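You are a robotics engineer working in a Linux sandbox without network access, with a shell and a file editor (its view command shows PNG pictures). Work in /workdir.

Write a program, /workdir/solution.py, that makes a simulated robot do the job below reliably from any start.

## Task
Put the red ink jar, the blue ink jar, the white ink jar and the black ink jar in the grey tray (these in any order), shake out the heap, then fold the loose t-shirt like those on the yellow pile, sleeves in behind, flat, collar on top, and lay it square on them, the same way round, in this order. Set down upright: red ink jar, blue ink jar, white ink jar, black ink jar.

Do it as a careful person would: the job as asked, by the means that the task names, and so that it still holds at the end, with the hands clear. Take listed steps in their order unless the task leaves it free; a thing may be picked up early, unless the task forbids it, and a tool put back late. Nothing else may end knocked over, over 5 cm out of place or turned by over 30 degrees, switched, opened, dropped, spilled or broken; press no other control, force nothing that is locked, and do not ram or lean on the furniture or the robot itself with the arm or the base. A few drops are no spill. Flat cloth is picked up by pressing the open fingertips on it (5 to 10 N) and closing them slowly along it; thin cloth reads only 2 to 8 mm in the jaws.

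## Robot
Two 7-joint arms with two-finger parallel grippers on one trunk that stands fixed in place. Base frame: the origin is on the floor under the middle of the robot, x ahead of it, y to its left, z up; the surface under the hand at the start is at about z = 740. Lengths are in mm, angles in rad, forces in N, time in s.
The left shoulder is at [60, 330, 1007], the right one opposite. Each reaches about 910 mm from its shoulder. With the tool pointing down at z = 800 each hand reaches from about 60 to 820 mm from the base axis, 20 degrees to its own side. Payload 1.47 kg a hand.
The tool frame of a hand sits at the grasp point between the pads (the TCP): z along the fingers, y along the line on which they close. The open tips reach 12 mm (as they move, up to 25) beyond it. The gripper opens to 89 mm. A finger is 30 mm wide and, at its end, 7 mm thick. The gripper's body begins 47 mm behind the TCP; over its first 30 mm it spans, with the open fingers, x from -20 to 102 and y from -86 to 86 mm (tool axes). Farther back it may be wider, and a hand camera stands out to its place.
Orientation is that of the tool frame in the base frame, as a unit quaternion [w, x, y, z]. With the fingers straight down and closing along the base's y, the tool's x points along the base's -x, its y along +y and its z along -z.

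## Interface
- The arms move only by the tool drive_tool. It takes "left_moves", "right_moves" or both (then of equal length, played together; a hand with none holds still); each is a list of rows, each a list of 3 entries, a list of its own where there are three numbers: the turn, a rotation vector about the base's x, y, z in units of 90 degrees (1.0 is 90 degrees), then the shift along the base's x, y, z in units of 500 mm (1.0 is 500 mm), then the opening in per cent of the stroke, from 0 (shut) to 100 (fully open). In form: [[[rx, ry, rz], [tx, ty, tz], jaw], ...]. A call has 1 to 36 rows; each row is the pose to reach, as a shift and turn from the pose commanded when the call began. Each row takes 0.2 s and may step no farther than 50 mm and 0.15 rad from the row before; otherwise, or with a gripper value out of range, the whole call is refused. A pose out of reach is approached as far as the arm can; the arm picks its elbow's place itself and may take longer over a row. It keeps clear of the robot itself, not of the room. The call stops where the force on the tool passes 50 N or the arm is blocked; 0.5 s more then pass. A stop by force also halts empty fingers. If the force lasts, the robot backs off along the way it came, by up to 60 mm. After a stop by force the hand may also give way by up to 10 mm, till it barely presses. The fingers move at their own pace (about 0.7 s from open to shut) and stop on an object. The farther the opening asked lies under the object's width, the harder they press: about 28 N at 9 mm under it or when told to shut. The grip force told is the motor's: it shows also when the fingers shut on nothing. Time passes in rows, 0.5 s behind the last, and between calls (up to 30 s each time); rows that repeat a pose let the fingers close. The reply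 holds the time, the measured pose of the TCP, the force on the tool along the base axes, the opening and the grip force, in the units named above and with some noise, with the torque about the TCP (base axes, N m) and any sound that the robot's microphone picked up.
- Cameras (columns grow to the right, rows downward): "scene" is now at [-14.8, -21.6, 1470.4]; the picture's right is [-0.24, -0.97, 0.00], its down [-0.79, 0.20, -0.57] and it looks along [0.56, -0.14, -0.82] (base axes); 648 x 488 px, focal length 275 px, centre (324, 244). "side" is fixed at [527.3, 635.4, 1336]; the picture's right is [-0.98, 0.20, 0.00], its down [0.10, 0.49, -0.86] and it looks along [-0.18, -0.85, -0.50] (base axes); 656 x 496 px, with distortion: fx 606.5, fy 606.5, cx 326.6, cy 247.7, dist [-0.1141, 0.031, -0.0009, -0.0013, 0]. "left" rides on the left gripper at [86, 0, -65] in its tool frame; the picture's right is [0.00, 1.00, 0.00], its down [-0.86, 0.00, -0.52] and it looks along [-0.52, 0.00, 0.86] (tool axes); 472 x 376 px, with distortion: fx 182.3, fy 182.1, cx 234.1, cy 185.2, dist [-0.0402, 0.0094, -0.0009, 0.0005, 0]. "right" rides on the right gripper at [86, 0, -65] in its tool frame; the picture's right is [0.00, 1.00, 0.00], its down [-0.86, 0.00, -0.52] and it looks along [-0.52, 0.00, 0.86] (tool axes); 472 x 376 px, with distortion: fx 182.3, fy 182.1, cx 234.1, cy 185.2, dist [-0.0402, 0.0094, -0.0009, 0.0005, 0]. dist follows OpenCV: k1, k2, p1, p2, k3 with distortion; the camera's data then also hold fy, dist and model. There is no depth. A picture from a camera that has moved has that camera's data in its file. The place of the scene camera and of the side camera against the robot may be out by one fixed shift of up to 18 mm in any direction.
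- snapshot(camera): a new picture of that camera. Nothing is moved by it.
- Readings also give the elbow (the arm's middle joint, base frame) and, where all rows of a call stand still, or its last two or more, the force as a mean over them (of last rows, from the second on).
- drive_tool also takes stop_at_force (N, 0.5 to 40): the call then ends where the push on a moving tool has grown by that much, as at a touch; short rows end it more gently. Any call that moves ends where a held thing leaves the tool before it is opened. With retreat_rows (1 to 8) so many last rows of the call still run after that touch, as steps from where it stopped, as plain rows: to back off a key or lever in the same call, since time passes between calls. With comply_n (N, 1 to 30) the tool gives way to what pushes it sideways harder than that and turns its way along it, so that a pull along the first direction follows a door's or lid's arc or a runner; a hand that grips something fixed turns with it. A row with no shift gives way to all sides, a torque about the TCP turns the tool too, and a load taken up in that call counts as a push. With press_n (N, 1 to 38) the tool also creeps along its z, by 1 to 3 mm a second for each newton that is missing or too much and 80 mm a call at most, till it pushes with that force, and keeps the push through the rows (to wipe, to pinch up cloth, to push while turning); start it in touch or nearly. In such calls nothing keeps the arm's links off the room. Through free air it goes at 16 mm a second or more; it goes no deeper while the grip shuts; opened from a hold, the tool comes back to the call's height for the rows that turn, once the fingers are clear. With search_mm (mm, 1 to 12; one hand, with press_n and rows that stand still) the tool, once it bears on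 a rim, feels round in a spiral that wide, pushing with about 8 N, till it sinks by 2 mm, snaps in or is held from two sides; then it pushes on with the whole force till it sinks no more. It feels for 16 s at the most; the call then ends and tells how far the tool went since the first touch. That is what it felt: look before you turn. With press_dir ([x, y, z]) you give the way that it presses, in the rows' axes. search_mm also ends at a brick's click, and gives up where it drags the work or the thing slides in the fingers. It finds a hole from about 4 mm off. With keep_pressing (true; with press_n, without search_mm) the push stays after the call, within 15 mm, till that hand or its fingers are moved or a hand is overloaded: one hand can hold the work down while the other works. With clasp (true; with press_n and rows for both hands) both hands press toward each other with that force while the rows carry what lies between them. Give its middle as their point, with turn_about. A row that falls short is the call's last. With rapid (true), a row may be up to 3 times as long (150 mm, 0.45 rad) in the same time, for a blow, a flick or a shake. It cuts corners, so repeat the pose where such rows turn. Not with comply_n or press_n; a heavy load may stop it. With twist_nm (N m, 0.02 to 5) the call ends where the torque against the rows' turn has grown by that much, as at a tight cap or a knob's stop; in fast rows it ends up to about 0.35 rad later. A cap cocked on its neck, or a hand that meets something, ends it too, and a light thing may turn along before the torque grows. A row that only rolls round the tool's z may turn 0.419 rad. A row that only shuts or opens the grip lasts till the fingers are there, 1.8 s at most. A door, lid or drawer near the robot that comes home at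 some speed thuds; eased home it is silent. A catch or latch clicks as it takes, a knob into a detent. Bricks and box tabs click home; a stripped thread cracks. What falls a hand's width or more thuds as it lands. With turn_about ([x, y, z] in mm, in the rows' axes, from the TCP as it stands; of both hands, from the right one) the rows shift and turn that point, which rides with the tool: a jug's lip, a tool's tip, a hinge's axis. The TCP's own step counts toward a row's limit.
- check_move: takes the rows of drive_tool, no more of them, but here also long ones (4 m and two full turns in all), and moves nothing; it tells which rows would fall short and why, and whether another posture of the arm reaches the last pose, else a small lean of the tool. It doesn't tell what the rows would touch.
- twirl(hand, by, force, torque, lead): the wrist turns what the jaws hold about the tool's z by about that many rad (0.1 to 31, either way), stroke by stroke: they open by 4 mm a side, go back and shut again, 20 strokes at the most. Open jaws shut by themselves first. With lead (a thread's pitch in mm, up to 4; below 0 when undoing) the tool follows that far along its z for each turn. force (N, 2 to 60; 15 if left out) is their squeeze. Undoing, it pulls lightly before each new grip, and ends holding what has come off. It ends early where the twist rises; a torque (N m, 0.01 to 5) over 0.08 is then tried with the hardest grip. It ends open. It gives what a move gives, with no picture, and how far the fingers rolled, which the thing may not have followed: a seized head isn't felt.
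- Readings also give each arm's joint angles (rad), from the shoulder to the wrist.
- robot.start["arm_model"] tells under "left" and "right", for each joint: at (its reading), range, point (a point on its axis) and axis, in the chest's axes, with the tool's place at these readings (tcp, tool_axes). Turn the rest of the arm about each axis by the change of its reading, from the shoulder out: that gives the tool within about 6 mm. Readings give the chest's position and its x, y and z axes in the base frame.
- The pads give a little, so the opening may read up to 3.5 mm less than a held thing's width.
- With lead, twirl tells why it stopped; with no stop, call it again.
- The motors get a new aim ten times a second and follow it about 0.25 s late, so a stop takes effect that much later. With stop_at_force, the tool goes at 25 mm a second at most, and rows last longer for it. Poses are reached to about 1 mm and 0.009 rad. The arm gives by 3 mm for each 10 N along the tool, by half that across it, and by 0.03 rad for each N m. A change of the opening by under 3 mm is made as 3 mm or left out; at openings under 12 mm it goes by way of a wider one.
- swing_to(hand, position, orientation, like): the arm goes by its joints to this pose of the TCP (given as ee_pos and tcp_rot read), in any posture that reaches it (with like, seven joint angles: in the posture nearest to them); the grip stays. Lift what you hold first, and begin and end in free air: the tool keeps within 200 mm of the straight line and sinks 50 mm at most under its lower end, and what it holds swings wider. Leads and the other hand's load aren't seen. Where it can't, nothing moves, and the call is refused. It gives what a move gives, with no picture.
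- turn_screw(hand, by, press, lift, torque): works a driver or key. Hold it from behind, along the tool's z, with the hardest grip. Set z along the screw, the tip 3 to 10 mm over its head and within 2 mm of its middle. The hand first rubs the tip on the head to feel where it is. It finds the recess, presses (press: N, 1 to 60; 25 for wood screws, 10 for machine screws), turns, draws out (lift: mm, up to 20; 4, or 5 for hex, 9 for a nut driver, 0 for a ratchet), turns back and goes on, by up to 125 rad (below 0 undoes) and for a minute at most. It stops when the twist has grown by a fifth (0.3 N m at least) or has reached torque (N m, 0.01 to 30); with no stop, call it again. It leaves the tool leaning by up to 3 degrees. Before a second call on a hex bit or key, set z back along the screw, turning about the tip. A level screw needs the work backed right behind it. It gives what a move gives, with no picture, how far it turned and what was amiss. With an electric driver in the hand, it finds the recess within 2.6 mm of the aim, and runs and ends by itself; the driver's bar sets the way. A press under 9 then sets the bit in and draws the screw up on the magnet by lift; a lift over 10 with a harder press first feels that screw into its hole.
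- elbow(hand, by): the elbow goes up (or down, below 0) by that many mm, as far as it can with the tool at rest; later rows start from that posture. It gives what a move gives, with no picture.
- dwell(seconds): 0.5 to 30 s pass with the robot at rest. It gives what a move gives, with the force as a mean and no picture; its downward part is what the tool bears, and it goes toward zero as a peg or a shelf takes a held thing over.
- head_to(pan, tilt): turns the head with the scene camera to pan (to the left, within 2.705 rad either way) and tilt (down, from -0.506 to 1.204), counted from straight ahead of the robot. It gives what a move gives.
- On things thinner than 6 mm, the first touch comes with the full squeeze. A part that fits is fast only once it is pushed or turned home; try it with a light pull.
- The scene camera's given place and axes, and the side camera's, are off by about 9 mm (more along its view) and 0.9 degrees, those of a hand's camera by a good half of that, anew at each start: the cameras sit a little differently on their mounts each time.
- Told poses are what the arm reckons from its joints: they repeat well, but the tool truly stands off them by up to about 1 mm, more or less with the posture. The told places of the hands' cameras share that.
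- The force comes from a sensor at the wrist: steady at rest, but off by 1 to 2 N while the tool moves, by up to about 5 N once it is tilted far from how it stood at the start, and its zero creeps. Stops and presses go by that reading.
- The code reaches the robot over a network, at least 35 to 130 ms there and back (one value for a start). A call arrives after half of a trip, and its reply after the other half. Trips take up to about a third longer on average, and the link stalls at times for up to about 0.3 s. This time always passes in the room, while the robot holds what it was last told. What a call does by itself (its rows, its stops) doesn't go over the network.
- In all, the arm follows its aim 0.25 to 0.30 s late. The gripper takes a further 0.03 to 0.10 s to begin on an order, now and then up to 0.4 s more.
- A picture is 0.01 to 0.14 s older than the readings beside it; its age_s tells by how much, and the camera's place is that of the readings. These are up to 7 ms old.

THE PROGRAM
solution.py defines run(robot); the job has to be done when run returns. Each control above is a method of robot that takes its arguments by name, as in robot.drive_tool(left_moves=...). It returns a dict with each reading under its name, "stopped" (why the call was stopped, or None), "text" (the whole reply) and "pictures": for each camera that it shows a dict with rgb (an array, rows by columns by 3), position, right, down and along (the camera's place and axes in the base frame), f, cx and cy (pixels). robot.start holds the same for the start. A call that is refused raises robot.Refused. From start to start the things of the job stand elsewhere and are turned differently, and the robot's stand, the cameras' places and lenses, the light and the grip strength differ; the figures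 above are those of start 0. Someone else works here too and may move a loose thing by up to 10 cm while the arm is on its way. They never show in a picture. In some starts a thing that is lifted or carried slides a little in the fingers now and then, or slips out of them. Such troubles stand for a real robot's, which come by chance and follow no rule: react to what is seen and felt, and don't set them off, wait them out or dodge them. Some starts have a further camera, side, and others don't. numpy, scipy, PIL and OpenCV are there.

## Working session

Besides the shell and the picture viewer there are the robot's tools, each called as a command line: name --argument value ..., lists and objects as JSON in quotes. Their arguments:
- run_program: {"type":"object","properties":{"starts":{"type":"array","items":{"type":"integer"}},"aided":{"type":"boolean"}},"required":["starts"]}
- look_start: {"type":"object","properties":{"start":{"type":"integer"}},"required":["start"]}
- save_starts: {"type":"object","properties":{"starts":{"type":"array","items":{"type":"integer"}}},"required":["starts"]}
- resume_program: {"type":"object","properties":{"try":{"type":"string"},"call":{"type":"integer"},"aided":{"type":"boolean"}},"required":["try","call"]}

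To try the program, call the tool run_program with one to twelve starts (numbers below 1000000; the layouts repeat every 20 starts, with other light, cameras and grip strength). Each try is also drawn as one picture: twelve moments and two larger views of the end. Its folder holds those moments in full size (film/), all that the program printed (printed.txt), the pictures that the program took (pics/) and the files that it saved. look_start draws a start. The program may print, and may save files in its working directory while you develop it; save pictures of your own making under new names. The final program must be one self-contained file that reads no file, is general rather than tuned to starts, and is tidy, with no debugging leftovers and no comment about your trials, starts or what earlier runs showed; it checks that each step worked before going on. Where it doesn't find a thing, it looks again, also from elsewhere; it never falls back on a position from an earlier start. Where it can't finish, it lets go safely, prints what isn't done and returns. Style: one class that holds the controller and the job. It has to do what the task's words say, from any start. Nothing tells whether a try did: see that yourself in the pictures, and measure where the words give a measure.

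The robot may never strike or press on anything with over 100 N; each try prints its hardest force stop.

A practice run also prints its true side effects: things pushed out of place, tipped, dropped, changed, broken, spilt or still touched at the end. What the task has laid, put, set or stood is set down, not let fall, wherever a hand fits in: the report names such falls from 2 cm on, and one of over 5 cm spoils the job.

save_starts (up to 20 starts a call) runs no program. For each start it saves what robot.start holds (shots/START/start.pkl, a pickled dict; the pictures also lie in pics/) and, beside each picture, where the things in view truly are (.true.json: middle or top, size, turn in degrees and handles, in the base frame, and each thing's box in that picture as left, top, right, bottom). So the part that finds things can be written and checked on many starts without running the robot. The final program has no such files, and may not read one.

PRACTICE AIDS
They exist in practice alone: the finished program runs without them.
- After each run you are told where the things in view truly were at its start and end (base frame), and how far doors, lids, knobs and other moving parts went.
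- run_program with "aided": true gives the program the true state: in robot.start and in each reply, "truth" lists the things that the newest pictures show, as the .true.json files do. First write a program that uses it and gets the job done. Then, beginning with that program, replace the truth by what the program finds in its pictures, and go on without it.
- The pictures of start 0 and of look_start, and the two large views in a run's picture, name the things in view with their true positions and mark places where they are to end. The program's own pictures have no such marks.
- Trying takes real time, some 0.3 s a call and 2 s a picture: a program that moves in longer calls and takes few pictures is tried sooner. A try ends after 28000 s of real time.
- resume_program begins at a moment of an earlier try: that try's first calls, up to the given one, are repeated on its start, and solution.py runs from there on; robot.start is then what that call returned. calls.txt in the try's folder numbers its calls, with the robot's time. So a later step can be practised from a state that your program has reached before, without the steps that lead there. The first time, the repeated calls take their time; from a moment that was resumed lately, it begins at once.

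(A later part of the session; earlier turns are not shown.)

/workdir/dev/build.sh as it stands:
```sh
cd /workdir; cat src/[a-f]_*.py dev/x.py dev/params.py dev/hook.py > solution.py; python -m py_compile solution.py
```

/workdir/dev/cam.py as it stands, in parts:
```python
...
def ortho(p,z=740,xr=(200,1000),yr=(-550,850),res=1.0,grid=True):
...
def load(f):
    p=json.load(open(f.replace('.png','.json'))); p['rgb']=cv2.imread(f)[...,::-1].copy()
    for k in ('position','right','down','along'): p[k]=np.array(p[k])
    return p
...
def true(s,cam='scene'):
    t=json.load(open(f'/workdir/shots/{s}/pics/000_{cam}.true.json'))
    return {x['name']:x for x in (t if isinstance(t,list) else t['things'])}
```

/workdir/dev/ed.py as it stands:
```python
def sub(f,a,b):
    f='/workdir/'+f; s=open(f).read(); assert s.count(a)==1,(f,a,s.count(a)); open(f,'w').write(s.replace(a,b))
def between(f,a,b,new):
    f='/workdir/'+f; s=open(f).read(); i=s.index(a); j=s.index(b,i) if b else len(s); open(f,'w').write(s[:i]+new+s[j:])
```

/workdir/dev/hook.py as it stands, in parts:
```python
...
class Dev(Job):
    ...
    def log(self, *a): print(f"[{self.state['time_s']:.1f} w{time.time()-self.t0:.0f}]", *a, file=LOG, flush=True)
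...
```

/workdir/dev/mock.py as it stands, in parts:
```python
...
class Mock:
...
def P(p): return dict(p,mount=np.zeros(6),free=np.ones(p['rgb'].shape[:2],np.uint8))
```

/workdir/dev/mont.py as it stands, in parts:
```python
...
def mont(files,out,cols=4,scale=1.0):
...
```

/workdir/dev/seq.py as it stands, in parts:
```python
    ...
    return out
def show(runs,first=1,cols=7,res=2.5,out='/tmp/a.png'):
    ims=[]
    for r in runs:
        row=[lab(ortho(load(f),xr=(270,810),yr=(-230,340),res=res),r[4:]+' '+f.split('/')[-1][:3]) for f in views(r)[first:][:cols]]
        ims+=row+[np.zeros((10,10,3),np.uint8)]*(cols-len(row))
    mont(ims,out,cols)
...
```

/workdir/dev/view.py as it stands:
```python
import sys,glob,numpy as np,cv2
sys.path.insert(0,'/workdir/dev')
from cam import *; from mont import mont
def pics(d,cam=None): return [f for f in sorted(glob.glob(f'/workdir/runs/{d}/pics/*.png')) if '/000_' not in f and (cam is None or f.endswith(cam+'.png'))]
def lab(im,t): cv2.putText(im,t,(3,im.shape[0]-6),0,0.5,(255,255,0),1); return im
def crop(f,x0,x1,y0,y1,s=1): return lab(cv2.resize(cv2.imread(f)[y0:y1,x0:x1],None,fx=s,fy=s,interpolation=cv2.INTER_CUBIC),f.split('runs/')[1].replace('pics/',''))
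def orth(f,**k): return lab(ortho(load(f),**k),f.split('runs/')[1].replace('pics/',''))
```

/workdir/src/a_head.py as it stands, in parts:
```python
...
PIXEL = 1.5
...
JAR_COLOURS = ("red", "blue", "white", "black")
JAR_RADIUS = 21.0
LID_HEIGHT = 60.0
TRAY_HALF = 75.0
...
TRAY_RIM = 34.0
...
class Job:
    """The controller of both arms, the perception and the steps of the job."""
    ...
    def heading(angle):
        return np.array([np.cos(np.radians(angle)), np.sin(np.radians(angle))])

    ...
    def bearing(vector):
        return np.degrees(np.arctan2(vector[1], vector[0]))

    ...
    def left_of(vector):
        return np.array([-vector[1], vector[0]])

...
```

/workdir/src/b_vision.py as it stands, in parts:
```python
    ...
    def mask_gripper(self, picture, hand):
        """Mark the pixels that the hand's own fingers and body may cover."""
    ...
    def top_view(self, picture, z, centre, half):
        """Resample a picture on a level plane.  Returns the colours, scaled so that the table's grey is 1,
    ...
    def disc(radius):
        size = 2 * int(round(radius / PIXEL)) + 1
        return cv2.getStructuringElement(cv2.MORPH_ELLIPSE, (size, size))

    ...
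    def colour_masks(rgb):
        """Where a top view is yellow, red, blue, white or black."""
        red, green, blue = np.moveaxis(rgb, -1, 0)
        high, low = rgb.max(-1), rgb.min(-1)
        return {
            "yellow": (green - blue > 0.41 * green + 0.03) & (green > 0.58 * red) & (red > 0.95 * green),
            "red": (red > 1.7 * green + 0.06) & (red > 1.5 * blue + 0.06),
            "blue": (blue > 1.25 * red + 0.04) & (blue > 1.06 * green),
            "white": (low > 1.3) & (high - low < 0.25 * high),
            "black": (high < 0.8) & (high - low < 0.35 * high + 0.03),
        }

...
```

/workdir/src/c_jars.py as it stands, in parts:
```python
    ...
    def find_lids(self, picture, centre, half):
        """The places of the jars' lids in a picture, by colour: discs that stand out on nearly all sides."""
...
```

```bash
cd /workdir; mkdir -p old/src010; cp src/*.py old/src010/; cat > /tmp/e.py <<'E'
import sys; sys.path.insert(0,'/workdir/dev')
from ed import *
between('src/c_jars.py','    def find_lids','    def survey_jars','''    def find_lids(self, picture, centre, half):
        """The places of the jars' lids in a picture, by colour: discs that stand out on nearly all sides."""
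        rgb, valid, xy = self.top_view(picture, self.table["right"] + LID_HEIGHT - 1, centre, half)
        masks = self.colour_masks(rgb)
        logs = np.log(rgb + 0.12)
        contrasts = {"red": logs[..., 0] - logs[..., 1], "blue": logs[..., 2] - logs[..., 0],
                     "white": logs.min(-1), "black": -logs.max(-1)}
        cells = np.stack(np.meshgrid(*[np.arange(-22, 23) * PIXEL] * 2))
        depth = JAR_RADIUS - np.hypot(*cells)
        sectors = []
        for sector in range(8):
            edge = ((self.bearing(cells) - 45 * sector) % 360 < 45) * depth * np.exp(-depth ** 2 / 24)
            sectors.append(np.where(edge > 0, edge / edge[edge > 0].sum(), -edge / edge[edge < 0].sum()))
        core = self.disc(JAR_RADIUS - 5).astype(np.float32)
        lids = {}
        for colour in JAR_COLOURS:
            sides = np.sort([cv2.filter2D(contrasts[colour], -1, kernel) for kernel in sectors], 0)
            filled = cv2.filter2D((masks[colour] & valid).astype(np.float32), -1, core / core.sum()) > 0.85
            score = sides.mean(0) * (filled & (sides[2] > 0.0))
            self.dbg[colour] = (score.max(), sides.reshape(8,-1)[:, score.argmax()], rgb.reshape(-1,3)[score.argmax()])
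            if score.max() > 0.02:
                peak = score > 0.93 * score.max()
                peak &= np.linalg.norm(xy - xy.reshape(-1, 2)[score.argmax()], axis=-1) < 8
                lids[colour] = xy[peak].mean(0)
        return lids

    def lid_marks(self, picture, centre):
        lids = self.find_lids(picture, centre, 150)
        return [lids["red"], lids["blue"]] if "red" in lids and "blue" in lids else None

    def find_tray(self, picture, centre, half):
        """The middle and the turn of the tray: a square rim that is darker than what lies round it."""
        rgb, valid, xy = self.top_view(picture, self.table["right"] + TRAY_RIM, centre, half)
        light = np.clip(rgb.max(-1), 0.5, 0.85)
        cells = np.stack(np.meshgrid(*[np.arange(-76, 77) * PIXEL] * 2), -1)
        seen = cv2.erode(valid.astype(np.uint8), self.disc(TRAY_HALF + 10), borderValue=0) > 0

        def match(angle):
            sides = []
            for quarter in range(4):
                outward = self.heading(angle + 90 * quarter)
                depth = cells @ outward - TRAY_HALF
                kernel = (np.abs(cells @ self.left_of(outward)) < TRAY_HALF - 12) * depth * np.exp(-depth ** 2 / 18)
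                sides.append(cv2.filter2D(light, -1, (2 * kernel / np.abs(kernel).sum()).astype(np.float32)))
            score = (np.min(sides, 0) + np.mean(sides, 0)) * (seen & (np.min(sides, 0) > 0.04)) / 2
            best = np.unravel_index(score.argmax(), score.shape)
            return score[best], angle, best

        rough = max(map(match, range(-45, 45, 6)))[1]
        score, angle, best = max(map(match, (rough - 2, rough, rough + 2)))
        self.dbg['tray'] = score
        return {"centre": xy[best], "angle": angle} if score > 0.01 else None

''')
E
python /tmp/e.py; sh dev/build.sh; cat > dev/t_jars.py <<'E'
import sys; sys.path.insert(0,'/workdir/dev')
from mock import *
import re
np.set_printoptions(suppress=True,precision=2,linewidth=200)
J=solution.Job(Mock(0)); J.dbg={}; J.log=lambda *a:None
def pic(f,hand='right'):
    p=load(f); p=P(p)
    ax=np.array([p['right'],p['down'],p['along']])
    # tool pose from the camera
    T=np.array([[0,1,0],[-.857,0,-.515],[-.515,0,.857]]); R=ax.T@T
    u,_,v=np.linalg.svd(R); R=u@v
    x,y,z,w=Rot.from_matrix(R).as_quat()
    J.state[hand+'_tcp_rot']=[w,x,y,z]; J.state[hand+'_ee_pos']=p['position']-R@[86,0,-65]; J.state[hand+'_opening']=89 if p['position'][2]>960 else 66
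    J.mask_gripper(p,hand); return p
if __name__=='__main__':
  res={}
  for s in (0,1,2,3,4,5,6,8):
    t=true(s); t.update(true(s,'right')); tc=np.array(t['grey tray']['centre'][:2]); ta=t['grey tray']['yaw']
    slots=[tc+35*2**.5*J.heading(ta+45+90*i) for i in range(4)]
    for f in pics(f'008_start{s}','right'):
        p=pic(f); high=p['position'][2]>1070; c=np.array([490.,-250])
        lids=J.find_lids(p,c,260); tag=f'{s}/{f.split("/")[-1][:3]} z{p["position"][2]:.0f}'
        for col in solution.JAR_COLOURS:
            if col not in lids: continue
            d0=np.linalg.norm(lids[col]-t[col+' ink jar']['centre'][:2]); d1=min(np.linalg.norm(lids[col]-q) for q in slots)
            kind='board' if d0<14 else 'tray' if d1<12 else 'false'
            res.setdefault((col,kind,high),[]).append((*J.dbg[col],tag,min(d0,d1),lids[col]))
        if high:
            tr=J.find_tray(p,c,260)
            e=tr and np.linalg.norm(tr['centre']-tc)
            res.setdefault(('T','none' if tr is None else 'ok' if e<10 else 'false',True),[]).append((J.dbg['tray'],np.zeros(8),np.zeros(3),tag,e or 0,tr and tr['centre']))
  pickle.dump(res,open('/tmp/res.pkl','wb'))
  for k in sorted(res):
    v=res[k]; sc=np.array([x[0] for x in v]); s2=np.array([x[1][2] for x in v]);
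    print(k,len(v),'score',np.percentile(sc,[0,10,50,90,100]),'s2',np.percentile(s2,[0,10,50,100]),'val',np.percentile([x[2].max() for x in v],[0,50,100]),'err',np.percentile([x[4] for x in v],[50,100]).round(1))
E
time python dev/t_jars.py
```

```text
('T', 'false', True) 1 score [0.19 0.19 0.19 0.19 0.19] s2 [0. 0. 0. 0.] val [0. 0. 0.] err [10.1 10.1]
('T', 'none', True) 4 score [0. 0. 0. 0. 0.] s2 [0. 0. 0. 0.] val [0. 0. 0.] err [0. 0.]
('T', 'ok', True) 99 score [0.06 0.13 0.18 0.24 0.25] s2 [0. 0. 0. 0.] val [0. 0. 0.] err [4.3 9.1]
('black', 'board', np.False_) 48 score [0.49 0.49 0.6  0.77 0.81] s2 [0.21 0.23 0.55 0.78] val [0.32 0.39 0.55] err [ 5.1 12.8]
('black', 'board', np.True_) 51 score [0.51 0.51 0.6  0.73 0.76] s2 [0.3  0.39 0.55 0.74] val [0.32 0.4  0.51] err [ 7.5 11.1]
('black', 'false', np.False_) 66 score [0.2  0.24 0.45 0.54 0.88] s2 [0.   0.02 0.11 0.85] val [0.09 0.17 0.69] err [127.  280.3]
('black', 'false', np.True_) 53 score [0.36 0.37 0.41 0.43 0.76] s2 [0.01 0.03 0.11 0.7 ] val [0.12 0.15 0.75] err [149.1 216.5]
('black', 'tray', np.False_) 1 score [0.24 0.24 0.24 0.24 0.24] s2 [0.06 0.06 0.06 0.06] val [0.66 0.66 0.66] err [6.6 6.6]
('blue', 'board', np.False_) 43 score [0.82 0.9  1.01 1.16 1.31] s2 [0.71 0.77 0.9  1.29] val [1.15 1.44 1.67] err [ 4.4 12.8]
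('blue', 'board', np.True_) 38 score [0.88 0.94 1.09 1.16 1.21] s2 [0.86 0.91 1.07 1.22] val [1.25 1.47 1.58] err [ 4.8 11.8]
('blue', 'false', np.True_) 20 score [0.67 0.69 0.75 0.79 0.79] s2 [0.65 0.67 0.72 0.79] val [1.42 1.47 1.51] err [13.7 28.5]
('blue', 'tray', np.True_) 46 score [0.66 0.67 0.73 0.79 0.83] s2 [0.63 0.64 0.71 0.81] val [1.39 1.45 1.59] err [6.1 9.5]
('red', 'board', np.False_) 40 score [0.58 0.67 0.78 0.85 0.87] s2 [0.54 0.64 0.76 0.89] val [1.47 1.71 2.12] err [ 4.8 10.3]
('red', 'board', np.True_) 24 score [0.66 0.67 0.74 0.78 0.79] s2 [0.62 0.64 0.73 0.78] val [1.61 1.74 2.05] err [ 4. 10.]
('red', 'false', np.False_) 3 score [0.59 0.59 0.59 0.62 0.62] s2 [0.51 0.53 0.63 0.74] val [1.78 1.9  2.01] err [15.5 32.3]
('red', 'false', np.True_) 19 score [0.65 0.68 0.7  0.86 0.89] s2 [0.56 0.62 0.65 0.86] val [1.68 1.79 1.87] err [18.7 26. ]
('red', 'tray', np.False_) 1 score [0.75 0.75 0.75 0.75 0.75] s2 [0.78 0.78 0.78 0.78] val [1.56 1.56 1.56] err [4.1 4.1]
('red', 'tray', np.True_) 58 score [0.6  0.68 0.78 0.85 0.87] s2 [0.58 0.68 0.75 0.84] val [1.67 1.78 1.88] err [ 4.  11.6]
('white', 'board', np.False_) 45 score [0.52 0.55 0.64 0.77 0.93] s2 [0.38 0.47 0.54 0.77] val [1.58 2.   2.42] err [ 4.1 11.1]
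('white', 'board', np.True_) 43 score [0.52 0.56 0.59 0.68 0.81] s2 [0.47 0.5  0.53 0.63] val [1.9  2.05 2.37] err [ 3.6 12.6]
('white', 'false', np.False_) 13 score [0.21 0.27 0.41 0.69 0.85] s2 [0.   0.07 0.31 0.47] val [1.37 1.93 2.4 ] err [ 67.8 152.8]
('white', 'false', np.True_) 25 score [0.4  0.41 0.69 0.74 0.78] s2 [0.37 0.39 0.47 0.57] val [2.04 2.09 2.37] err [16.8 64.6]
('white', 'tray', np.True_) 36 score [0.97 1.02 1.09 1.2  1.29] s2 [0.94 0.97 0.99 1.17] val [2.03 2.17 2.22] err [ 2.5 10.1]
real	2m16.932s
user	2m9.842s
sys	0m4.596s
```

```bash
cd /workdir; python - <<'E'
import sys; sys.path.insert(0,'/workdir/dev')
from ed import *
sub('src/b_vision.py','"black": (high < 0.8) & (high - low < 0.35 * high + 0.03),','"black": (0.22 < high) & (high < 0.65) & (high - low < 0.35 * high + 0.03),')
s=open('/workdir/dev/t_jars.py').read()
s=s.replace("if d0<14 else 'tray' if d1<12","if d0<16 else 'tray' if d1<20").replace("        if high:\n","        if 0:\n")
s+="""  for k in res:
    if k[0] in('black','white') and (k[1]=='false' or k[:2]==('black','tray')):
      for x in res[k]: print(k[:2],x[3],round(x[0],2),x[1],x[2].max().round(2),x[5].round())
"""
open('/workdir/dev/t_jars.py','w').write(s)
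E
sh dev/build.sh; python dev/t_jars.py | grep -v "^('red\|^('blue" | awk '{k=$1 $2 substr($3,1,2) $4; if (n[k]++<2) print}' | cut -c1-150
```

```text
('black', 'board', np.False_) 52 score [0.39 0.49 0.6  0.77 0.81] s2 [0.13 0.23 0.54 0.78] val [0.28 0.39 0.55] err [ 5.2 14.6]
('black', 'board', np.True_) 52 score [0.51 0.51 0.6  0.73 0.76] s2 [0.3  0.39 0.55 0.74] val [0.32 0.39 0.51] err [ 7.5 14. ]
('black', 'false', np.False_) 62 score [0.02 0.17 0.22 0.4  0.88] s2 [0.   0.   0.03 0.85] val [0.23 0.34 0.8 ] err [142.  324.8]
('black', 'false', np.True_) 36 score [0.25 0.33 0.35 0.37 0.76] s2 [0.01 0.02 0.04 0.7 ] val [0.23 0.28 0.65] err [ 41.9 118.5]
('black', 'tray', np.False_) 1 score [0.43 0.43 0.43 0.43 0.43] s2 [0.05 0.05 0.05 0.05] val [0.4 0.4 0.4] err [17.9 17.9]
('black', 'tray', np.True_) 16 score [0.33 0.33 0.35 0.36 0.37] s2 [0.03 0.04 0.05 0.09] val [0.37 0.4  0.43] err [16.5 19.5]
('white', 'board', np.False_) 45 score [0.52 0.55 0.64 0.77 0.93] s2 [0.38 0.47 0.54 0.77] val [1.58 2.   2.42] err [ 4.1 11.1]
('white', 'board', np.True_) 45 score [0.52 0.56 0.59 0.69 0.81] s2 [0.47 0.5  0.53 0.63] val [1.9  2.05 2.37] err [ 3.6 14.9]
('white', 'false', np.False_) 13 score [0.21 0.27 0.41 0.69 0.85] s2 [0.   0.07 0.31 0.47] val [1.37 1.93 2.4 ] err [ 67.8 152.8]
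('white', 'false', np.True_) 23 score [0.4  0.41 0.48 0.74 0.76] s2 [0.37 0.39 0.46 0.57] val [2.04 2.09 2.17] err [61.9 64.6]
('white', 'tray', np.True_) 36 score [0.97 1.02 1.09 1.2  1.29] s2 [0.94 0.97 0.99 1.17] val [2.03 2.17 2.22] err [ 2.5 10.1]
('white', 'false') 0/012 z1080 0.76 [0.28 0.46 0.5  0.71 0.81 0.95 1.18 1.2 ] 2.13 [ 338. -244.]
('white', 'false') 0/033 z1080 0.75 [0.25 0.46 0.46 0.69 0.8  0.94 1.17 1.19] 2.1 [ 338. -244.]
('white', 'false') 0/113 z1079 0.74 [0.25 0.39 0.49 0.69 0.81 0.94 1.16 1.18] 2.08 [ 338. -243.]
('white', 'false') 3/060 z1080 0.44 [-0.01  0.17  0.37  0.46  0.61  0.62  0.65  0.67] 2.17 [ 432. -225.]
('white', 'false') 3/063 z1080 0.44 [-0.04  0.12  0.38  0.47  0.54  0.63  0.66  0.77] 2.13 [ 431. -224.]
('white', 'false') 3/107 z1079 0.4 [-0.05  0.12  0.42  0.45  0.46  0.56  0.61  0.66] 2.04 [ 433. -225.]
('white', 'false') 0/019 z1067 0.76 [0.33 0.4  0.47 0.63 0.89 0.94 1.1  1.29] 2.1 [ 336. -236.]
('white', 'false') 0/036 z930 0.21 [-0.01  0.    0.01  0.01  0.01  0.04  0.57  1.03] 1.38 [ 369. -102.]
('white', 'false') 3/069 z930 0.42 [0.05 0.15 0.31 0.35 0.54 0.61 0.65 0.72] 2.13 [ 436. -233.]
('white', 'false') 3/096 z929 0.41 [-0.03  0.28  0.38  0.4   0.41  0.44  0.51  0.89] 2.37 [ 430. -242.]
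('white', 'false') 3/109 z930 0.41 [0.01 0.21 0.31 0.44 0.48 0.49 0.63 0.73] 1.94 [ 437. -223.]
('white', 'false') 3/126 z929 0.4 [0.   0.17 0.31 0.44 0.47 0.49 0.61 0.72] 1.9 [ 437. -223.]
('white', 'false') 8/036 z930 0.24 [-0.01 -0.    0.    0.    0.01  0.05  0.79  1.08] 1.37 [ 367. -101.]
('white', 'false') 8/049 z930 0.85 [0.13 0.23 0.44 0.62 1.33 1.33 1.35 1.39] 2.4 [ 350. -246.]
('black', 'false') 0/049 z930 0.19 [-0.02 -0.01  0.    0.    0.09  0.16  0.21  1.05] 0.26 [ 308. -258.]
('black', 'false') 1/036 z930 0.51 [0.04 0.04 0.29 0.36 0.61 0.79 0.94 0.98] 0.34 [ 372. -287.]
('black', 'false') 1/050 z929 0.02 [0.02 0.02 0.02 0.02 0.02 0.02 0.03 0.03] 0.36 [ 230. -218.]
('black', 'false') 1/077 z930 0.25 [-0.13 -0.02  0.    0.01  0.13  0.47  0.64  0.89] 0.27 [ 324. -226.]
('black', 'false') 1/102 z931 0.17 [-0.05 -0.    0.    0.03  0.03  0.12  0.59  0.65] 0.33 [ 300. -124.]
('black', 'false') 1/126 z931 0.18 [-0.05 -0.02  0.02  0.03  0.04  0.12  0.63  0.69] 0.34 [ 302. -122.]
('black', 'false') 2/050 z930 0.18 [-0.08 -0.    0.01  0.01  0.14  0.33  0.5   0.5 ] 0.34 [ 342. -374.]
('black', 'false') 2/077 z931 0.1 [-0.11 -0.09  0.01  0.01  0.1   0.13  0.38  0.41] 0.47 [328. -17.]
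('black', 'false') 2/090 z930 0.26 [-0.13 -0.02  0.03  0.05  0.1   0.15  0.95  0.97] 0.27 [301. -35.]
('black', 'false') 3/035 z929 0.55 [-0.    0.01  0.39  0.59  0.69  0.77  0.92  1.02] 0.35 [ 377. -278.]
('black', 'false') 3/053 z930 0.24 [-0.09  0.01  0.03  0.03  0.05  0.18  0.8   0.93] 0.34 [ 321. -142.]
('black', 'false') 3/096 z929 0.21 [-0.04  0.    0.04  0.05  0.06  0.16  0.58  0.86] 0.28 [ 332. -226.]
('black', 'false') 3/109 z930 0.17 [-0.35 -0.33  0.02  0.13  0.38  0.48  0.5   0.54] 0.34 [ 346. -233.]
('black', 'false') 4/036 z930 0.55 [0.03 0.31 0.35 0.57 0.63 0.79 0.8  0.89] 0.37 [ 426. -301.]
('black', 'false') 4/050 z930 0.22 [-0.1  -0.01  0.    0.01  0.18  0.45  0.58  0.68] 0.36 [ 348. -232.]
('black', 'false') 5/035 z929 0.5 [0.02 0.03 0.46 0.52 0.58 0.6  0.91 0.92] 0.37 [ 383. -284.]
('black', 'false') 5/048 z929 0.15 [-0.14 -0.02  0.01  0.01  0.04  0.08  0.15  1.08] 0.56 [ 335. -202.]
('black', 'false') 5/081 z928 0.15 [-0.05 -0.04  0.    0.03  0.17  0.2   0.28  0.64] 0.34 [ 332. -227.]
('black', 'false') 6/049 z930 0.35 [-0.    0.04  0.07  0.24  0.33  0.46  0.73  0.94] 0.23 [ 336. -217.]
('black', 'false') 6/076 z930 0.12 [-0.12 -0.05  0.06  0.06  0.11  0.13  0.34  0.39] 0.45 [ 328. -312.]
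('black', 'false') 8/049 z930 0.25 [-0.15 -0.07  0.    0.01  0.11  0.38  0.7   0.98] 0.5 [ 328. -209.]
('black', 'false') 8/076 z929 0.28 [-0.15  0.    0.01  0.02  0.05  0.34  0.89  1.05] 0.26 [ 322. -232.]
('black', 'false') 8/090 z930 0.27 [-0.08  0.    0.04  0.05  0.08  0.2   0.92  0.95] 0.31 [297. -21.]
('black', 'false') 8/124 z931 0.32 [-0.05  0.03  0.05  0.07  0.46  0.6   0.64  0.78] 0.73 [ 478. -190.]
('black', 'false') 1/075 z1081 0.31 [0.02 0.03 0.05 0.07 0.34 0.45 0.76 0.78] 0.39 [ 511. -319.]
('black', 'false') 1/094 z1080 0.33 [0.   0.03 0.04 0.05 0.53 0.61 0.69 0.71] 0.24 [ 327. -299.]
('black', 'false') 1/100 z1080 0.34 [0.18 0.19 0.23 0.24 0.33 0.42 0.46 0.68] 0.6 [ 567. -221.]
('black', 'false') 1/129 z1081 0.33 [0.03 0.03 0.05 0.12 0.52 0.58 0.63 0.66] 0.23 [ 327. -298.]
('black', 'false') 3/080 z1080 0.38 [0.01 0.02 0.03 0.05 0.56 0.59 0.87 0.89] 0.24 [ 310. -299.]
('black', 'false') 3/093 z1080 0.38 [-0.01  0.03  0.03  0.04  0.57  0.62  0.87  0.91] 0.27 [ 315. -289.]
('black', 'false') 3/107 z1079 0.34 [0.   0.01 0.02 0.06 0.53 0.62 0.73 0.76] 0.31 [ 326. -297.]
('black', 'false') 4/074 z1080 0.35 [0.   0.02 0.03 0.06 0.52 0.55 0.81 0.81] 0.25 [ 331. -282.]
('black', 'false') 4/093 z1080 0.37 [0.04 0.04 0.04 0.1  0.53 0.55 0.8  0.83] 0.27 [ 335. -244.]
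('black', 'false') 5/065 z1079 0.76 [0.64 0.69 0.7  0.7  0.78 0.85 0.86 0.88] 0.4 [ 434. -284.]
('black', 'false') 5/079 z1078 0.32 [0.02 0.04 0.05 0.06 0.56 0.61 0.61 0.63] 0.3 [ 328. -306.]
('black', 'false') 5/098 z1079 0.34 [0.13 0.21 0.21 0.28 0.35 0.39 0.53 0.66] 0.65 [ 576. -212.]
('black', 'false') 5/104 z1078 0.32 [-0.    0.03  0.05  0.08  0.55  0.6   0.62  0.62] 0.31 [ 327. -316.]
('black', 'false') 6/073 z1081 0.25 [-0.28 -0.05  0.01  0.21  0.25  0.3   0.74  0.85] 0.56 [ 512. -213.]
('black', 'false') 6/087 z1081 0.34 [-0.01 -0.01  0.12  0.18  0.36  0.47  0.59  1.01] 0.55 [ 571. -238.]
('black', 'false') 8/074 z1080 0.36 [0.02 0.03 0.04 0.06 0.54 0.6  0.79 0.8 ] 0.26 [ 320. -312.]
('black', 'false') 8/087 z1081 0.37 [-0.    0.05  0.05  0.06  0.53  0.59  0.83  0.86] 0.25 [ 317. -288.]
('black', 'false') 8/093 z1080 0.36 [0.01 0.03 0.05 0.06 0.55 0.58 0.77 0.8 ] 0.26 [ 324. -286.]
('black', 'false') 8/099 z1081 0.35 [-0.01  0.02  0.04  0.09  0.54  0.56  0.78  0.8 ] 0.27 [ 324. -284.]
('black', 'tray') 1/088 z1081 0.33 [-0.05  0.04  0.04  0.07  0.39  0.49  0.8   0.83] 0.39 [ 510. -316.]
('black', 'tray') 2/074 z1081 0.35 [0.03 0.04 0.05 0.13 0.5  0.55 0.69 0.84] 0.41 [ 528. -317.]
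('black', 'tray') 2/088 z1080 0.36 [-0.01  0.03  0.06  0.1   0.55  0.61  0.7   0.85] 0.37 [ 526. -314.]
('black', 'tray') 2/094 z1080 0.36 [0.   0.03 0.03 0.06 0.52 0.6  0.73 0.87] 0.39 [ 529. -313.]
('black', 'tray') 4/087 z1080 0.34 [0.03 0.05 0.08 0.16 0.29 0.65 0.67 0.75] 0.43 [ 561. -266.]
('black', 'tray') 4/105 z1080 0.35 [0.02 0.06 0.09 0.26 0.27 0.47 0.78 0.85] 0.43 [ 564. -264.]
('black', 'tray') 5/092 z1080 0.35 [0.02 0.02 0.03 0.05 0.46 0.56 0.82 0.85] 0.43 [ 519. -308.]
('black', 'tray') 5/110 z1079 0.33 [-0.09  0.01  0.05  0.06  0.47  0.53  0.75  0.88] 0.41 [ 523. -308.]
('black', 'tray') 5/122 z1079 0.33 [-0.11  0.02  0.04  0.05  0.46  0.53  0.75  0.87] 0.41 [ 522. -308.]
('black', 'tray') 3/083 z929 0.43 [0.03 0.05 0.05 0.05 0.61 0.7  0.96 1.01] 0.4 [ 549. -215.]
```

```bash
cd /workdir; python - <<'E'
import sys; sys.path.insert(0,'/workdir/dev')
from ed import *
sub('src/c_jars.py','''score = sides.mean(0) * (filled & (sides[2] > 0.0))''','''score = sides[1:5].mean(0) * filled''')
sub('src/b_vision.py','(high < 0.65)','(high < 0.58)')
s=open('/workdir/dev/t_jars.py').read()
s=s.replace("p=pic(f); high=p['position'][2]>1070;","p=pic(f); high=p['position'][2]>1070\n        if not high: continue\n       ")
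open('/workdir/dev/t_jars.py','w').write(s)
E
sh dev/build.sh; python dev/t_jars.py | grep -v "^('red\|^('blue\|^('white', 'false') " | awk '{k=$1 $2 substr($3,1,2) $4; if (n[k]++<2) print}' | cut -c1-150
```

```text
('black', 'board', np.True_) 52 score [0.44 0.45 0.57 0.69 0.73] s2 [0.3  0.41 0.59 0.74] val [0.32 0.39 0.51] err [ 7.3 11.8]
('black', 'false', np.True_) 48 score [0.11 0.17 0.2  0.26 0.72] s2 [-0.01  0.03  0.06  0.68] val [0.22 0.32 0.57] err [ 38.3 115.2]
('black', 'tray', np.True_) 4 score [0.17 0.18 0.21 0.21 0.21] s2 [0.06 0.06 0.07 0.08] val [0.38 0.39 0.55] err [19.1 19.4]
('white', 'board', np.True_) 56 score [0.48 0.52 0.56 0.61 0.67] s2 [0.49 0.51 0.55 0.64] val [1.9  2.08 2.37] err [ 4.9 15.8]
('white', 'false', np.True_) 12 score [0.36 0.37 0.38 0.41 0.47] s2 [0.36 0.38 0.41 0.58] val [1.58 2.06 2.15] err [64.  77.8]
('white', 'tray', np.True_) 36 score [0.94 1.   1.04 1.16 1.21] s2 [0.94 0.98 1.05 1.17] val [2.03 2.17 2.22] err [ 2.9 10.3]
('black', 'false') 1/075 z1081 0.17 [-0.01  0.01  0.06  0.29  0.32  0.4   0.43  0.45] 0.42 [ 505. -320.]
('black', 'false') 1/088 z1081 0.18 [-0.    0.02  0.04  0.31  0.34  0.35  0.37  0.53] 0.4 [ 505. -315.]
('black', 'false') 1/094 z1080 0.23 [-0.14 -0.01  0.28  0.33  0.33  0.4   0.41  0.86] 0.45 [ 510. -273.]
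('black', 'false') 1/100 z1080 0.27 [-0.05  0.02  0.26  0.38  0.4   0.4   0.41  0.66] 0.43 [ 510. -271.]
('black', 'false') 2/074 z1081 0.21 [-0.01  0.03  0.09  0.25  0.47  0.47  0.48  0.55] 0.43 [ 525. -316.]
('black', 'false') 2/088 z1080 0.21 [-0.01  0.03  0.08  0.16  0.56  0.61  0.63  0.64] 0.37 [ 523. -314.]
('black', 'false') 2/094 z1080 0.2 [-0.02  0.02  0.07  0.2   0.53  0.53  0.56  0.67] 0.39 [ 526. -314.]
('black', 'false') 3/080 z1080 0.2 [0.01 0.02 0.02 0.2  0.55 0.56 0.57 0.63] 0.25 [ 312. -298.]
('black', 'false') 3/093 z1080 0.2 [0.   0.01 0.01 0.19 0.58 0.59 0.62 0.67] 0.26 [ 318. -290.]
('black', 'false') 3/107 z1079 0.18 [0.01 0.03 0.03 0.21 0.46 0.49 0.5  0.6 ] 0.31 [ 329. -298.]
('black', 'false') 4/087 z1080 0.2 [-0.08 -0.04  0.04  0.39  0.4   0.43  0.56  0.73] 0.57 [ 538. -223.]
('black', 'false') 4/093 z1080 0.21 [0.   0.04 0.06 0.24 0.51 0.53 0.55 0.64] 0.27 [ 338. -244.]
('black', 'false') 5/065 z1079 0.72 [0.61 0.63 0.68 0.75 0.82 0.84 0.84 0.87] 0.4 [ 434. -284.]
('black', 'false') 5/079 z1078 0.19 [0.02 0.05 0.08 0.12 0.53 0.53 0.55 0.55] 0.3 [ 329. -307.]
('black', 'false') 5/092 z1080 0.19 [-0.02  0.04  0.05  0.27  0.42  0.42  0.44  0.62] 0.42 [ 516. -307.]
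('black', 'false') 5/098 z1079 0.17 [-0.   -0.    0.01  0.12  0.56  0.57  0.57  0.58] 0.32 [ 332. -289.]
('black', 'false') 5/104 z1078 0.19 [-0.    0.03  0.07  0.14  0.5   0.52  0.54  0.55] 0.32 [ 329. -317.]
('black', 'false') 6/073 z1081 0.11 [-0.01  0.04  0.04  0.16  0.2   0.25  0.36  0.37] 0.46 [ 510. -232.]
('black', 'false') 6/087 z1081 0.12 [0.03 0.09 0.09 0.14 0.17 0.2  0.31 1.16] 0.53 [ 569. -242.]
('black', 'false') 8/074 z1080 0.2 [0.02 0.03 0.12 0.28 0.37 0.37 0.37 0.42] 0.27 [ 323. -312.]
('black', 'false') 8/087 z1081 0.17 [0.   0.02 0.03 0.1  0.54 0.63 0.78 0.78] 0.24 [ 317. -288.]
('black', 'false') 8/093 z1080 0.19 [0.02 0.03 0.04 0.22 0.49 0.53 0.53 0.59] 0.27 [ 327. -286.]
('black', 'false') 8/099 z1081 0.21 [0.01 0.01 0.07 0.24 0.5  0.52 0.54 0.55] 0.25 [ 328. -285.]
('black', 'tray') 2/112 z1080 0.21 [-0.01  0.04  0.07  0.24  0.49  0.54  0.56  0.69] 0.38 [ 526. -312.]
('black', 'tray') 2/118 z1080 0.21 [0.02 0.03 0.08 0.18 0.57 0.59 0.62 0.66] 0.38 [ 526. -313.]
('black', 'tray') 4/074 z1080 0.17 [0.02 0.04 0.08 0.11 0.45 0.5  0.56 0.74] 0.55 [ 561. -271.]
```

```bash
cd /workdir; cat runs/*/log.txt | grep -o "stopped in row [0-9]* ([a-z ]*): [^;]*" | sed 's/stopped in row [0-9]* //' | sort | uniq -c | sort -rn; grep -h "carry_jar" runs/008_start*/log.txt | grep -o " o[0-9.]* g2[0-9]" | cut -d' ' -f2 | sort | uniq -c | tr '\n' ' '; ls runs/010_start1; grep -l -i "slip\|someone" -r runs/*/*.txt | head
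```

```text
    123 (right hand): the arm was blocked (forearm on something outside)
    106 (left hand): the force on the tool changed by as much as was asked
     98 (right hand): the force on the tool changed by as much as was asked
     24 (right hand): the arm was blocked
     18 (right hand): the force on the tool passed its limit at 50 N (the readings are from after the stop)
      4 (left hand): the force on the tool passed its limit at 50 N (the readings are from after the stop)
      2 (left hand): the held thing left the tool
      1 (right hand): the held thing left the tool
      1 (left hand): the arm was blocked (arm near the robot's body)
      3 o41.0      44 o41.2       6 o41.3      18 o41.5      15 o41.6       3 o41.8 calls.txt
film
film.png
log.txt
pics
printed.txt
solution.py
```

```bash
cd /workdir; grep -B2 -A1 "held thing left" runs/*/log.txt | sed -e "s/'//g; s/\.0\([],} ]\)/\1/g; s/, /,/g; s/  */ /g; s/ w[0-9]*\]/]/; s/runs.//; s/.log.txt//" | cut -c1-260; grep "near the robot" runs/*/log.txt | cut -c1-300
```

```text
010_start0-[145.4] pinch<take_edge ok | L [632,438,780,166,0,0] F[1.6,-1.1,4.1] o47.2 g0.9 | R [471,-153,779,165,0,0] F[-0.2,-0.5,-0.2] o44.6 g0 
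010_start0-[147.7] pinch<take_edge ok | L [625,417,766,166,0,0] F[0.9,0.7,3.2] o31.3 g18.8 | R [477,-131,768,165,0,0] F[-0.5,0,2.9] o4 g27.9 
010_start0:[149] stretch_by_ends<spread_by_ends SHORT | L [585,386,931,172,0,0] F[0.2,-0.4,-0.3] o31.3 g18.7 want [520,324,1044,180,0,0] | R [493,-174,935,170,0,0] F[-0.1,-0.3,-0.1] o4 g27.8 want [520,-237,1044,180,0,0] stopped in row 3 (left hand): the held t
010_start0-[150.7] stretch_by_ends<spread_by_ends ok | L [584,365,931,172,0,0] F[-0.3,-0.3,-0.4] o31.3 g18.5 | R [494,-153,934,171,0,0] F[0,-0.1,0] o4 g28 
--
010_start1-[50.5] pinch<take_edge ok | L [488,154,771,211,0,0] F[-0.2,-0.7,5.1] o6.5 g4.5 | R [571,14,768,211,0,0] F[-0.1,0.1,1.1] o3.7 g28 
010_start1-[52.4] stretch_by_ends<spread_by_ends ok | L [520,131,1045,180,0,0] F[0.2,-0.1,0.5] o5.9 g3.6 | R [520,-90,1045,180,0,0] F[-0.1,-0.1,0.1] o3.7 g27.5 
010_start1:[57.6] stretch_by_ends<spread_by_ends SHORT | L [520,248,1045,180,0,0] F[0.1,-0.2,0.4] o0 g21.9 want [520,281,1045,180,0,0] | R [520,-207,1044,180,0,0] F[0,-0.1,-0.1] o3.7 g27.9 want [520,-239,1044,180,0,0] stopped in row 24 (left hand): the held th
010_start1-[57.6] sails [(71,34,False)]
--
010_start7-[141.9] hem None {area: 39325.5,centre: [446.9,-71.8]} {centre: [447,-76,761],corners: [[380,110,751],[485,-258,775],[525,-251,757],[447,146,746]],top_z: 808,own_corners: [[443,81,742],[381,-189,748],[509,-236,773],[445,129,753]],lies_open: 0.3,neck
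010_start7-[144.5] pinch<take_edge SHORT | L [438,126,781,187,0,0] F[-0.5,-0.3,0.2] o45.2 g0.1 want [439,126,780,187,0,0] | R [492,-269,796,187,1,0] F[-3.6,0.5,30.1] o45.2 g0.1 want [485,-269,780,187,0,0] time_s: 144.5 left_ee_pos: [438.1,125.9,780.7] left_tcp
010_start7:[146] let_go<pinch SHORT | L [439,125,846,187,0,0] F[-0.1,0,0.3] o29.9 g0.1 want [438,126,847,187,0,0] | R [486,-270,845,187,0,0] F[0,-0.1,0.6] o29.9 g0.1 want [492,-269,863,187,1,0] stopped in row 4 (right hand): the held thing left the tool; the c
010_start7-Traceback (most recent call last):
runs/009_start2/log.txt:[153.3 w1697]     look_from<folded_shirt SHORT | L [410, 411, 814, 86, 40, -3] F[-1.4, 2.2, -0.9] o19.5 g0.0 want [468, 403, 988, 180, 12, 0] | R [431, -250, 1000, 180, 0, 0] F[0.3, 0.0, -0.1] o34.7 g0.0 want [430, -250, 999, 180, 0, 0] stopped in row 1 (left hand): the arm w
```

```bash
cd /workdir; python - <<'E'
import glob,re,collections
for f in sorted(glob.glob('runs/0[01][90]_*/log.txt')):
    L=open(f).read().split('\n'); out=[]
    for i,l in enumerate(L[:-1]):
        if 'pinch<' in l and ' ok ' in l:
            m=re.findall(r'F\[[^\]]*, ([-\d.]+)\] o([\d.]+) g([\d.]+)',l)
            if any(float(o)<20 for _,o,g in m):
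                nxt=L[i+1].split()[2].split('<')[0][:5] if len(L[i+1].split())>2 else ''
                out.append(nxt+':'+'/'.join(f"{float(o):.0f}"+('' if float(g)>22 else f"!g{float(g):.0f}F{float(z):.0f}") for z,o,g in m))
    print(f[5:16],' '.join(out[:11]))
E
```

```text
009_start0/ sprea:4/4!g8F3 shake:3/2 turn_:2/2 carry:3/2 carry:3/4!g13F2 carry:4/7!g4F9
009_start1/ sprea:6!g11F5/4 shake:3/2 turn_:2/2 carry:2/4 carry:3 fold_:2/2 lay_o:4
009_start10 
009_start11 sprea:4/6!g17F4 shake:2/2 turn_:2 carry:3/2 carry:2/4 fold_:3/3 lay_o:4
009_start12 sprea:5!g17F4/5!g4F2 shake:3/3 carry:3/3 carry:3/6!g8F6 fold_:2/2!g17F5 lay_o:5
009_start2/ sprea:5/4!g9F2 shake:3/3 carry:3/2 carry:2/7!g20F5 fold_:2!g8F14/3 lay_o:7!g9F5
009_start3/ 
009_start4/ sprea:4/4 shake:2/2 carry:2/2 carry:2/2 fold_:4!g8F9/2 lay_o:4
009_start5/ sprea:4!g21F4/4!g21F2 shake:3!g21F3/2!g21F2 carry:2!g21F3/4!g21F7 carry:4!g21F10 carry:4!g21F7 fold_:2!g21F8/5!g2F4 lay_o:5!g6F5
009_start6/ sprea:4/4 shake:2/2 carry:2/3 carry:2 carry:3!g11F6 fold_:3/3 lay_o:6!g15F2
009_start7/ sprea:4/5!g5F4 shake:3/2 shake:2/3 carry:2/4 carry:4 carry:2 fold_:3/2 lay_o:5
009_start8/ sprea:4/4!g10F3 shake:3/3 turn_:2/2 carry:2/2 carry:3/3
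010_start0/ stret:4/4!g9F2 stret:7!g12F4/3 stret:3/4 stret:4/4 stret:4/4 stret:31!g19F3/4
010_start1/ stret:6!g4F5/4
010_start10 stret:4/4 stret:5/4 stret:4/4 stret:6!g17F5/4 stret:3/3 stret:7!g4F5/5!g6F4 stret:4/5!g8F4 stret:8/4
010_start11 stret:3/5 stret:5!g6F4/5 stret:5!g18F4/5!g16F5 stret:4/4 stret:4/5 stret:4!g16F2/4 stret:3!g15F4/3 stret:5!g16F15/4 let_g:0!g14F7/4!g5F1
010_start12 stret:4/3 stret:6!g9F3/4 stret:3/3 stret:5/3 stret:4/4
010_start2/ stret:4!g19F5/4!g8F2 stret:4/7!g6F3 stret:4/4 stret:5/4 stret:3/4 stret:4/6!g4F2 stret:4/4 stret:4/3 stret:6!g3F2/4 turn_:2/2 turn_:2/2
010_start3/ stret:4/4 stret:4/4 stret:5/4 stret:8!g5F5/4 stret:3/3
010_start4/ stret:3/6 stret:4/5 stret:4/5!g14F23 stret:4/4!g20F3 stret:3!g13F2/4
010_start6/ stret:2/4!g21F4 stret:4/4!g8F3 stret:2/4 stret:4/4 stret:4/4 stret:4/4 stret:4/4 stret:5!g10F0/4 stret:4/4 stret:4/4!g22F2 turn_:3/4
010_start7/ stret:4!g5F1/4 stret:4/5!g18F4 stret:4/5
010_start8/ stret:4/5!g8F3 stret:4/4 stret:4/3 stret:4!g12F2/2
010_start9/ stret:3/7!g8F5 stret:6!g5F3/7!g6F5 stret:4!g9F2/7!g8F7 turn_:3/3 turn_:3/2 turn_:3/3 fold_:3/3 fold_:2 fold_:2 fold_:2/4!g8F7 lay_o:6/6
```

```bash
cd /workdir; for s in 7 8; do grep -v "calib\|hem \|sails" runs/010_start$s/log.txt | sed -e "s/'//g; s/\.0\([],} ]\)/\1/g; s/, /,/g; s/  */ /g; s/ w[0-9]*\]/]/; s/want[^|]*//g" | awk '/change_hands/{c++} c>=1' | head -9 | cut -c1-200; echo; done; python - <<'E'
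import sys; sys.path.insert(0,'/workdir/dev')
from view import *
print(sorted(glob.glob('/workdir/runs/010_start7/pics/0[67]*')))
E
```

```text
[74.4] change_hands<spread_by_ends ok | L [370,-34,774,270,0,0] F[0.1,-0.6,1.3] o3.6 g27.5 | R [680,-38,772,270,0,0] F[0.2,0.4,1.6] o4.4 g18.3 
[76.6] let_go<change_hands ok | L [345,-35,839,270,-1,0] F[-0.1,-0.2,0.1] o30.4 g0 | R [704,-38,837,270,0,0] F[0.1,-0.1,0.2] o30.4 g0 
[82.6] pinch<take_edge ok | L [712,-50,785,87,-1,-32] F[0,0.1,0.2] o44.7 g0.1 | R [354,-44,779,86,0,0] F[0.3,0,0.6] o45.2 g0.1 
[84.4] pinch<take_edge ok | L [690,-47,773,87,-1,-32] F[0.1,0,0.9] o3.9 g28 | R [377,-45,768,86,0,0] F[-0.6,0.2,5.4] o5.2 g28 
[87.5] stretch_by_ends<spread_by_ends ok | L [520,206,1046,180,0,0] F[-0.1,-0.2,-0.3] o3.6 g27.7 | R [519,-110,1044,180,0,0] F[0,0,-0.1] o4.7 g27.8 
[90.7] stretch_by_ends<spread_by_ends SHORT | L [520,260,1046,180,0,0] F[-0.1,-3.7,-0.2] o3.6 g28.2 | R [519,-162,1044,180,0,0] F[0.1,3.8,0.1] o5.2 g27.9 
[92] spread_by_ends<shake_out SHORT | L [449,255,1090,180,1,0] F[-1.5,-3.5,3.7] o3.6 g27.7 | R [450,-157,1084,180,0,0] F[-2.3,3.3,2.3] o5.2 g28.3 
[93.7] let_go<spread_by_ends SHORT | L [452,266,1086,180,0,0] F[0.2,-0.2,0.1] o29.6 g0 | R [448,-160,1083,181,1,-1] F[0.3,-0.4,0.6] o29.9 g0.1 
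[95.1] look_from<look_at_shirt SHORT | L [456,242,1097,180,1,0] F[-0.4,-0.3,0] o88.4 g0 | R [446,-166,1073,181,1,-2] F[-0.6,0.4,0.5] o29.9 g0 

[76.5] change_hands<spread_by_ends ok | L [370,-13,775,270,0,0] F[0.4,0.6,3.2] o4.4 g27.7 | R [681,-16,772,270,0,0] F[0.7,0.1,2.1] o3.6 g27.9 
[78.7] let_go<change_hands ok | L [345,-13,838,270,0,0] F[0.2,0.4,-0.1] o30.4 g0.1 | R [706,-15,836,270,0,0] F[-0.2,0,0.3] o29.6 g0 
[84.6] pinch<take_edge ok | L [707,7,793,90,1,-15] F[1.9,-0.1,3.7] o37.2 g0.1 | R [320,5,780,89,-1,0] F[0.2,-0.2,0.1] o35.6 g0.1 
[86.4] pinch<take_edge ok | L [686,10,771,90,1,-14] F[1.1,0.3,1.5] o4 g28 | R [340,6,768,89,0,0] F[-0.9,-0.3,3.8] o2.9 g27.7 
[89.4] stretch_by_ends<spread_by_ends ok | L [520,245,1045,180,0,0] F[0.3,0.1,0.1] o3.6 g27.7 | R [520,-104,1043,180,0,0] F[0.2,-0.2,0.4] o2.9 g28.1 
[93] stretch_by_ends<spread_by_ends SHORT | L [520,306,1045,180,0,0] F[0.3,-3.3,-0.1] o3.6 g28.2 | R [520,-167,1042,180,0,0] F[0.3,3.6,0.2] o2.9 g27.4 
[94.3] spread_by_ends<shake_out SHORT | L [452,304,1089,180,1,0] F[0.2,-3.2,3.2] o3.6 g27.8 | R [452,-160,1083,180,0,0] F[-1.2,4,1.7] o2.9 g28.1 
[95.5] let_go<spread_by_ends SHORT | L [452,317,1085,180,0,0] F[0.6,0.3,0.3] o29.6 g0 | R [449,-161,1082,181,1,-2] F[0.8,-0.3,0.6] o29.6 g0.1 
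[96.8] look_from<look_at_shirt SHORT | L [454,309,1087,180,0,0] F[0.7,-1.1,-0.1] o88.4 g0 | R [448,-159,1079,181,1,-2] F[-0.1,0.7,0.4] o29.6 g0 

['/workdir/runs/010_start7/pics/066_left.json', '/workdir/runs/010_start7/pics/066_left.png', '/workdir/runs/010_start7/pics/078_left.json', '/workdir/runs/010_start7/pics/078_left.png']
```

```bash
cd /workdir; cat > /tmp/t.py <<'E'
import sys; sys.path.insert(0,'/workdir/dev')
from view import *
ims=[]
for r in sorted(glob.glob('/workdir/runs/00[5-9]_*')+glob.glob('/workdir/runs/010_*')):
    r=r.split('/')[-1]; last=None
    for f in pics(r,'left'):
        p=load(f)
        if p['position'][2]<1150 or abs(p['position'][1]-60)>120: continue
        o=ortho(p,xr=(290,810),yr=(-200,310),res=2.6,grid=False).astype(int)
        m=(o[...,1]-o[...,0]>0.41*o[...,1])&(o[...,1]>50)
        rows=m.sum(1)*2.6
        if (rows>280).sum()*2.6>310:
            if last is not None and (m^last).sum()<600: continue
            last=m
            ims.append(lab(o.astype(np.uint8).copy(),r.replace('_start','s')+' '+f.split('/')[-1][:3]))
print(len(ims)); mont(ims,'/tmp/a.png',8)
E
python /tmp/t.py
```

```text
25
```

View /tmp/a.png

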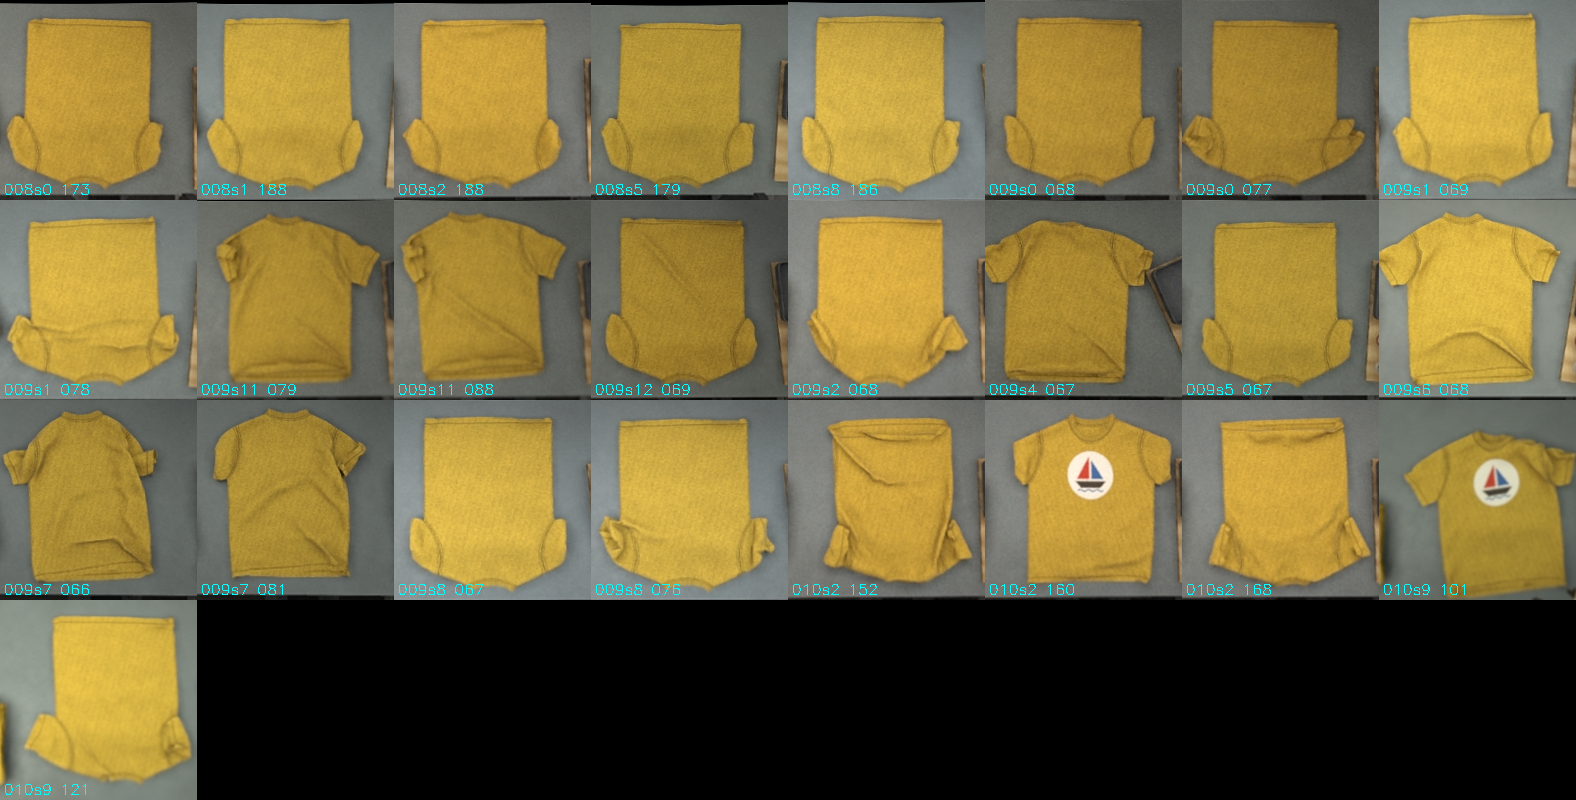

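```bash
cd /workdir; grep -n "def turn_over" -A26 old/src009/e_shake.py | cut -c1-190; python - <<'E'
import sys; sys.path.insert(0,'/workdir/dev')
from view import *
ims=[]
for r,n in (('008_start1',188),('008_start2',188),('008_start5',179),('008_start8',186),('009_start5',67),('009_start12',69)):
    fs=[f for f in pics(r,'left') if int(f.split('/')[-1][:3])>=n and load(f)['position'][2]>1050][:7]
    row=[lab(ortho(load(f),xr=(290,810),yr=(-200,310),res=2.4,grid=False),r.replace('_start','s')+' '+f.split('/')[-1][:3]) for f in fs]
    ims+=row+[np.zeros((10,10,3),np.uint8)]*(7-len(row))
mont(ims,'/tmp/a.png',7)
E
```

```text
(no output)
```

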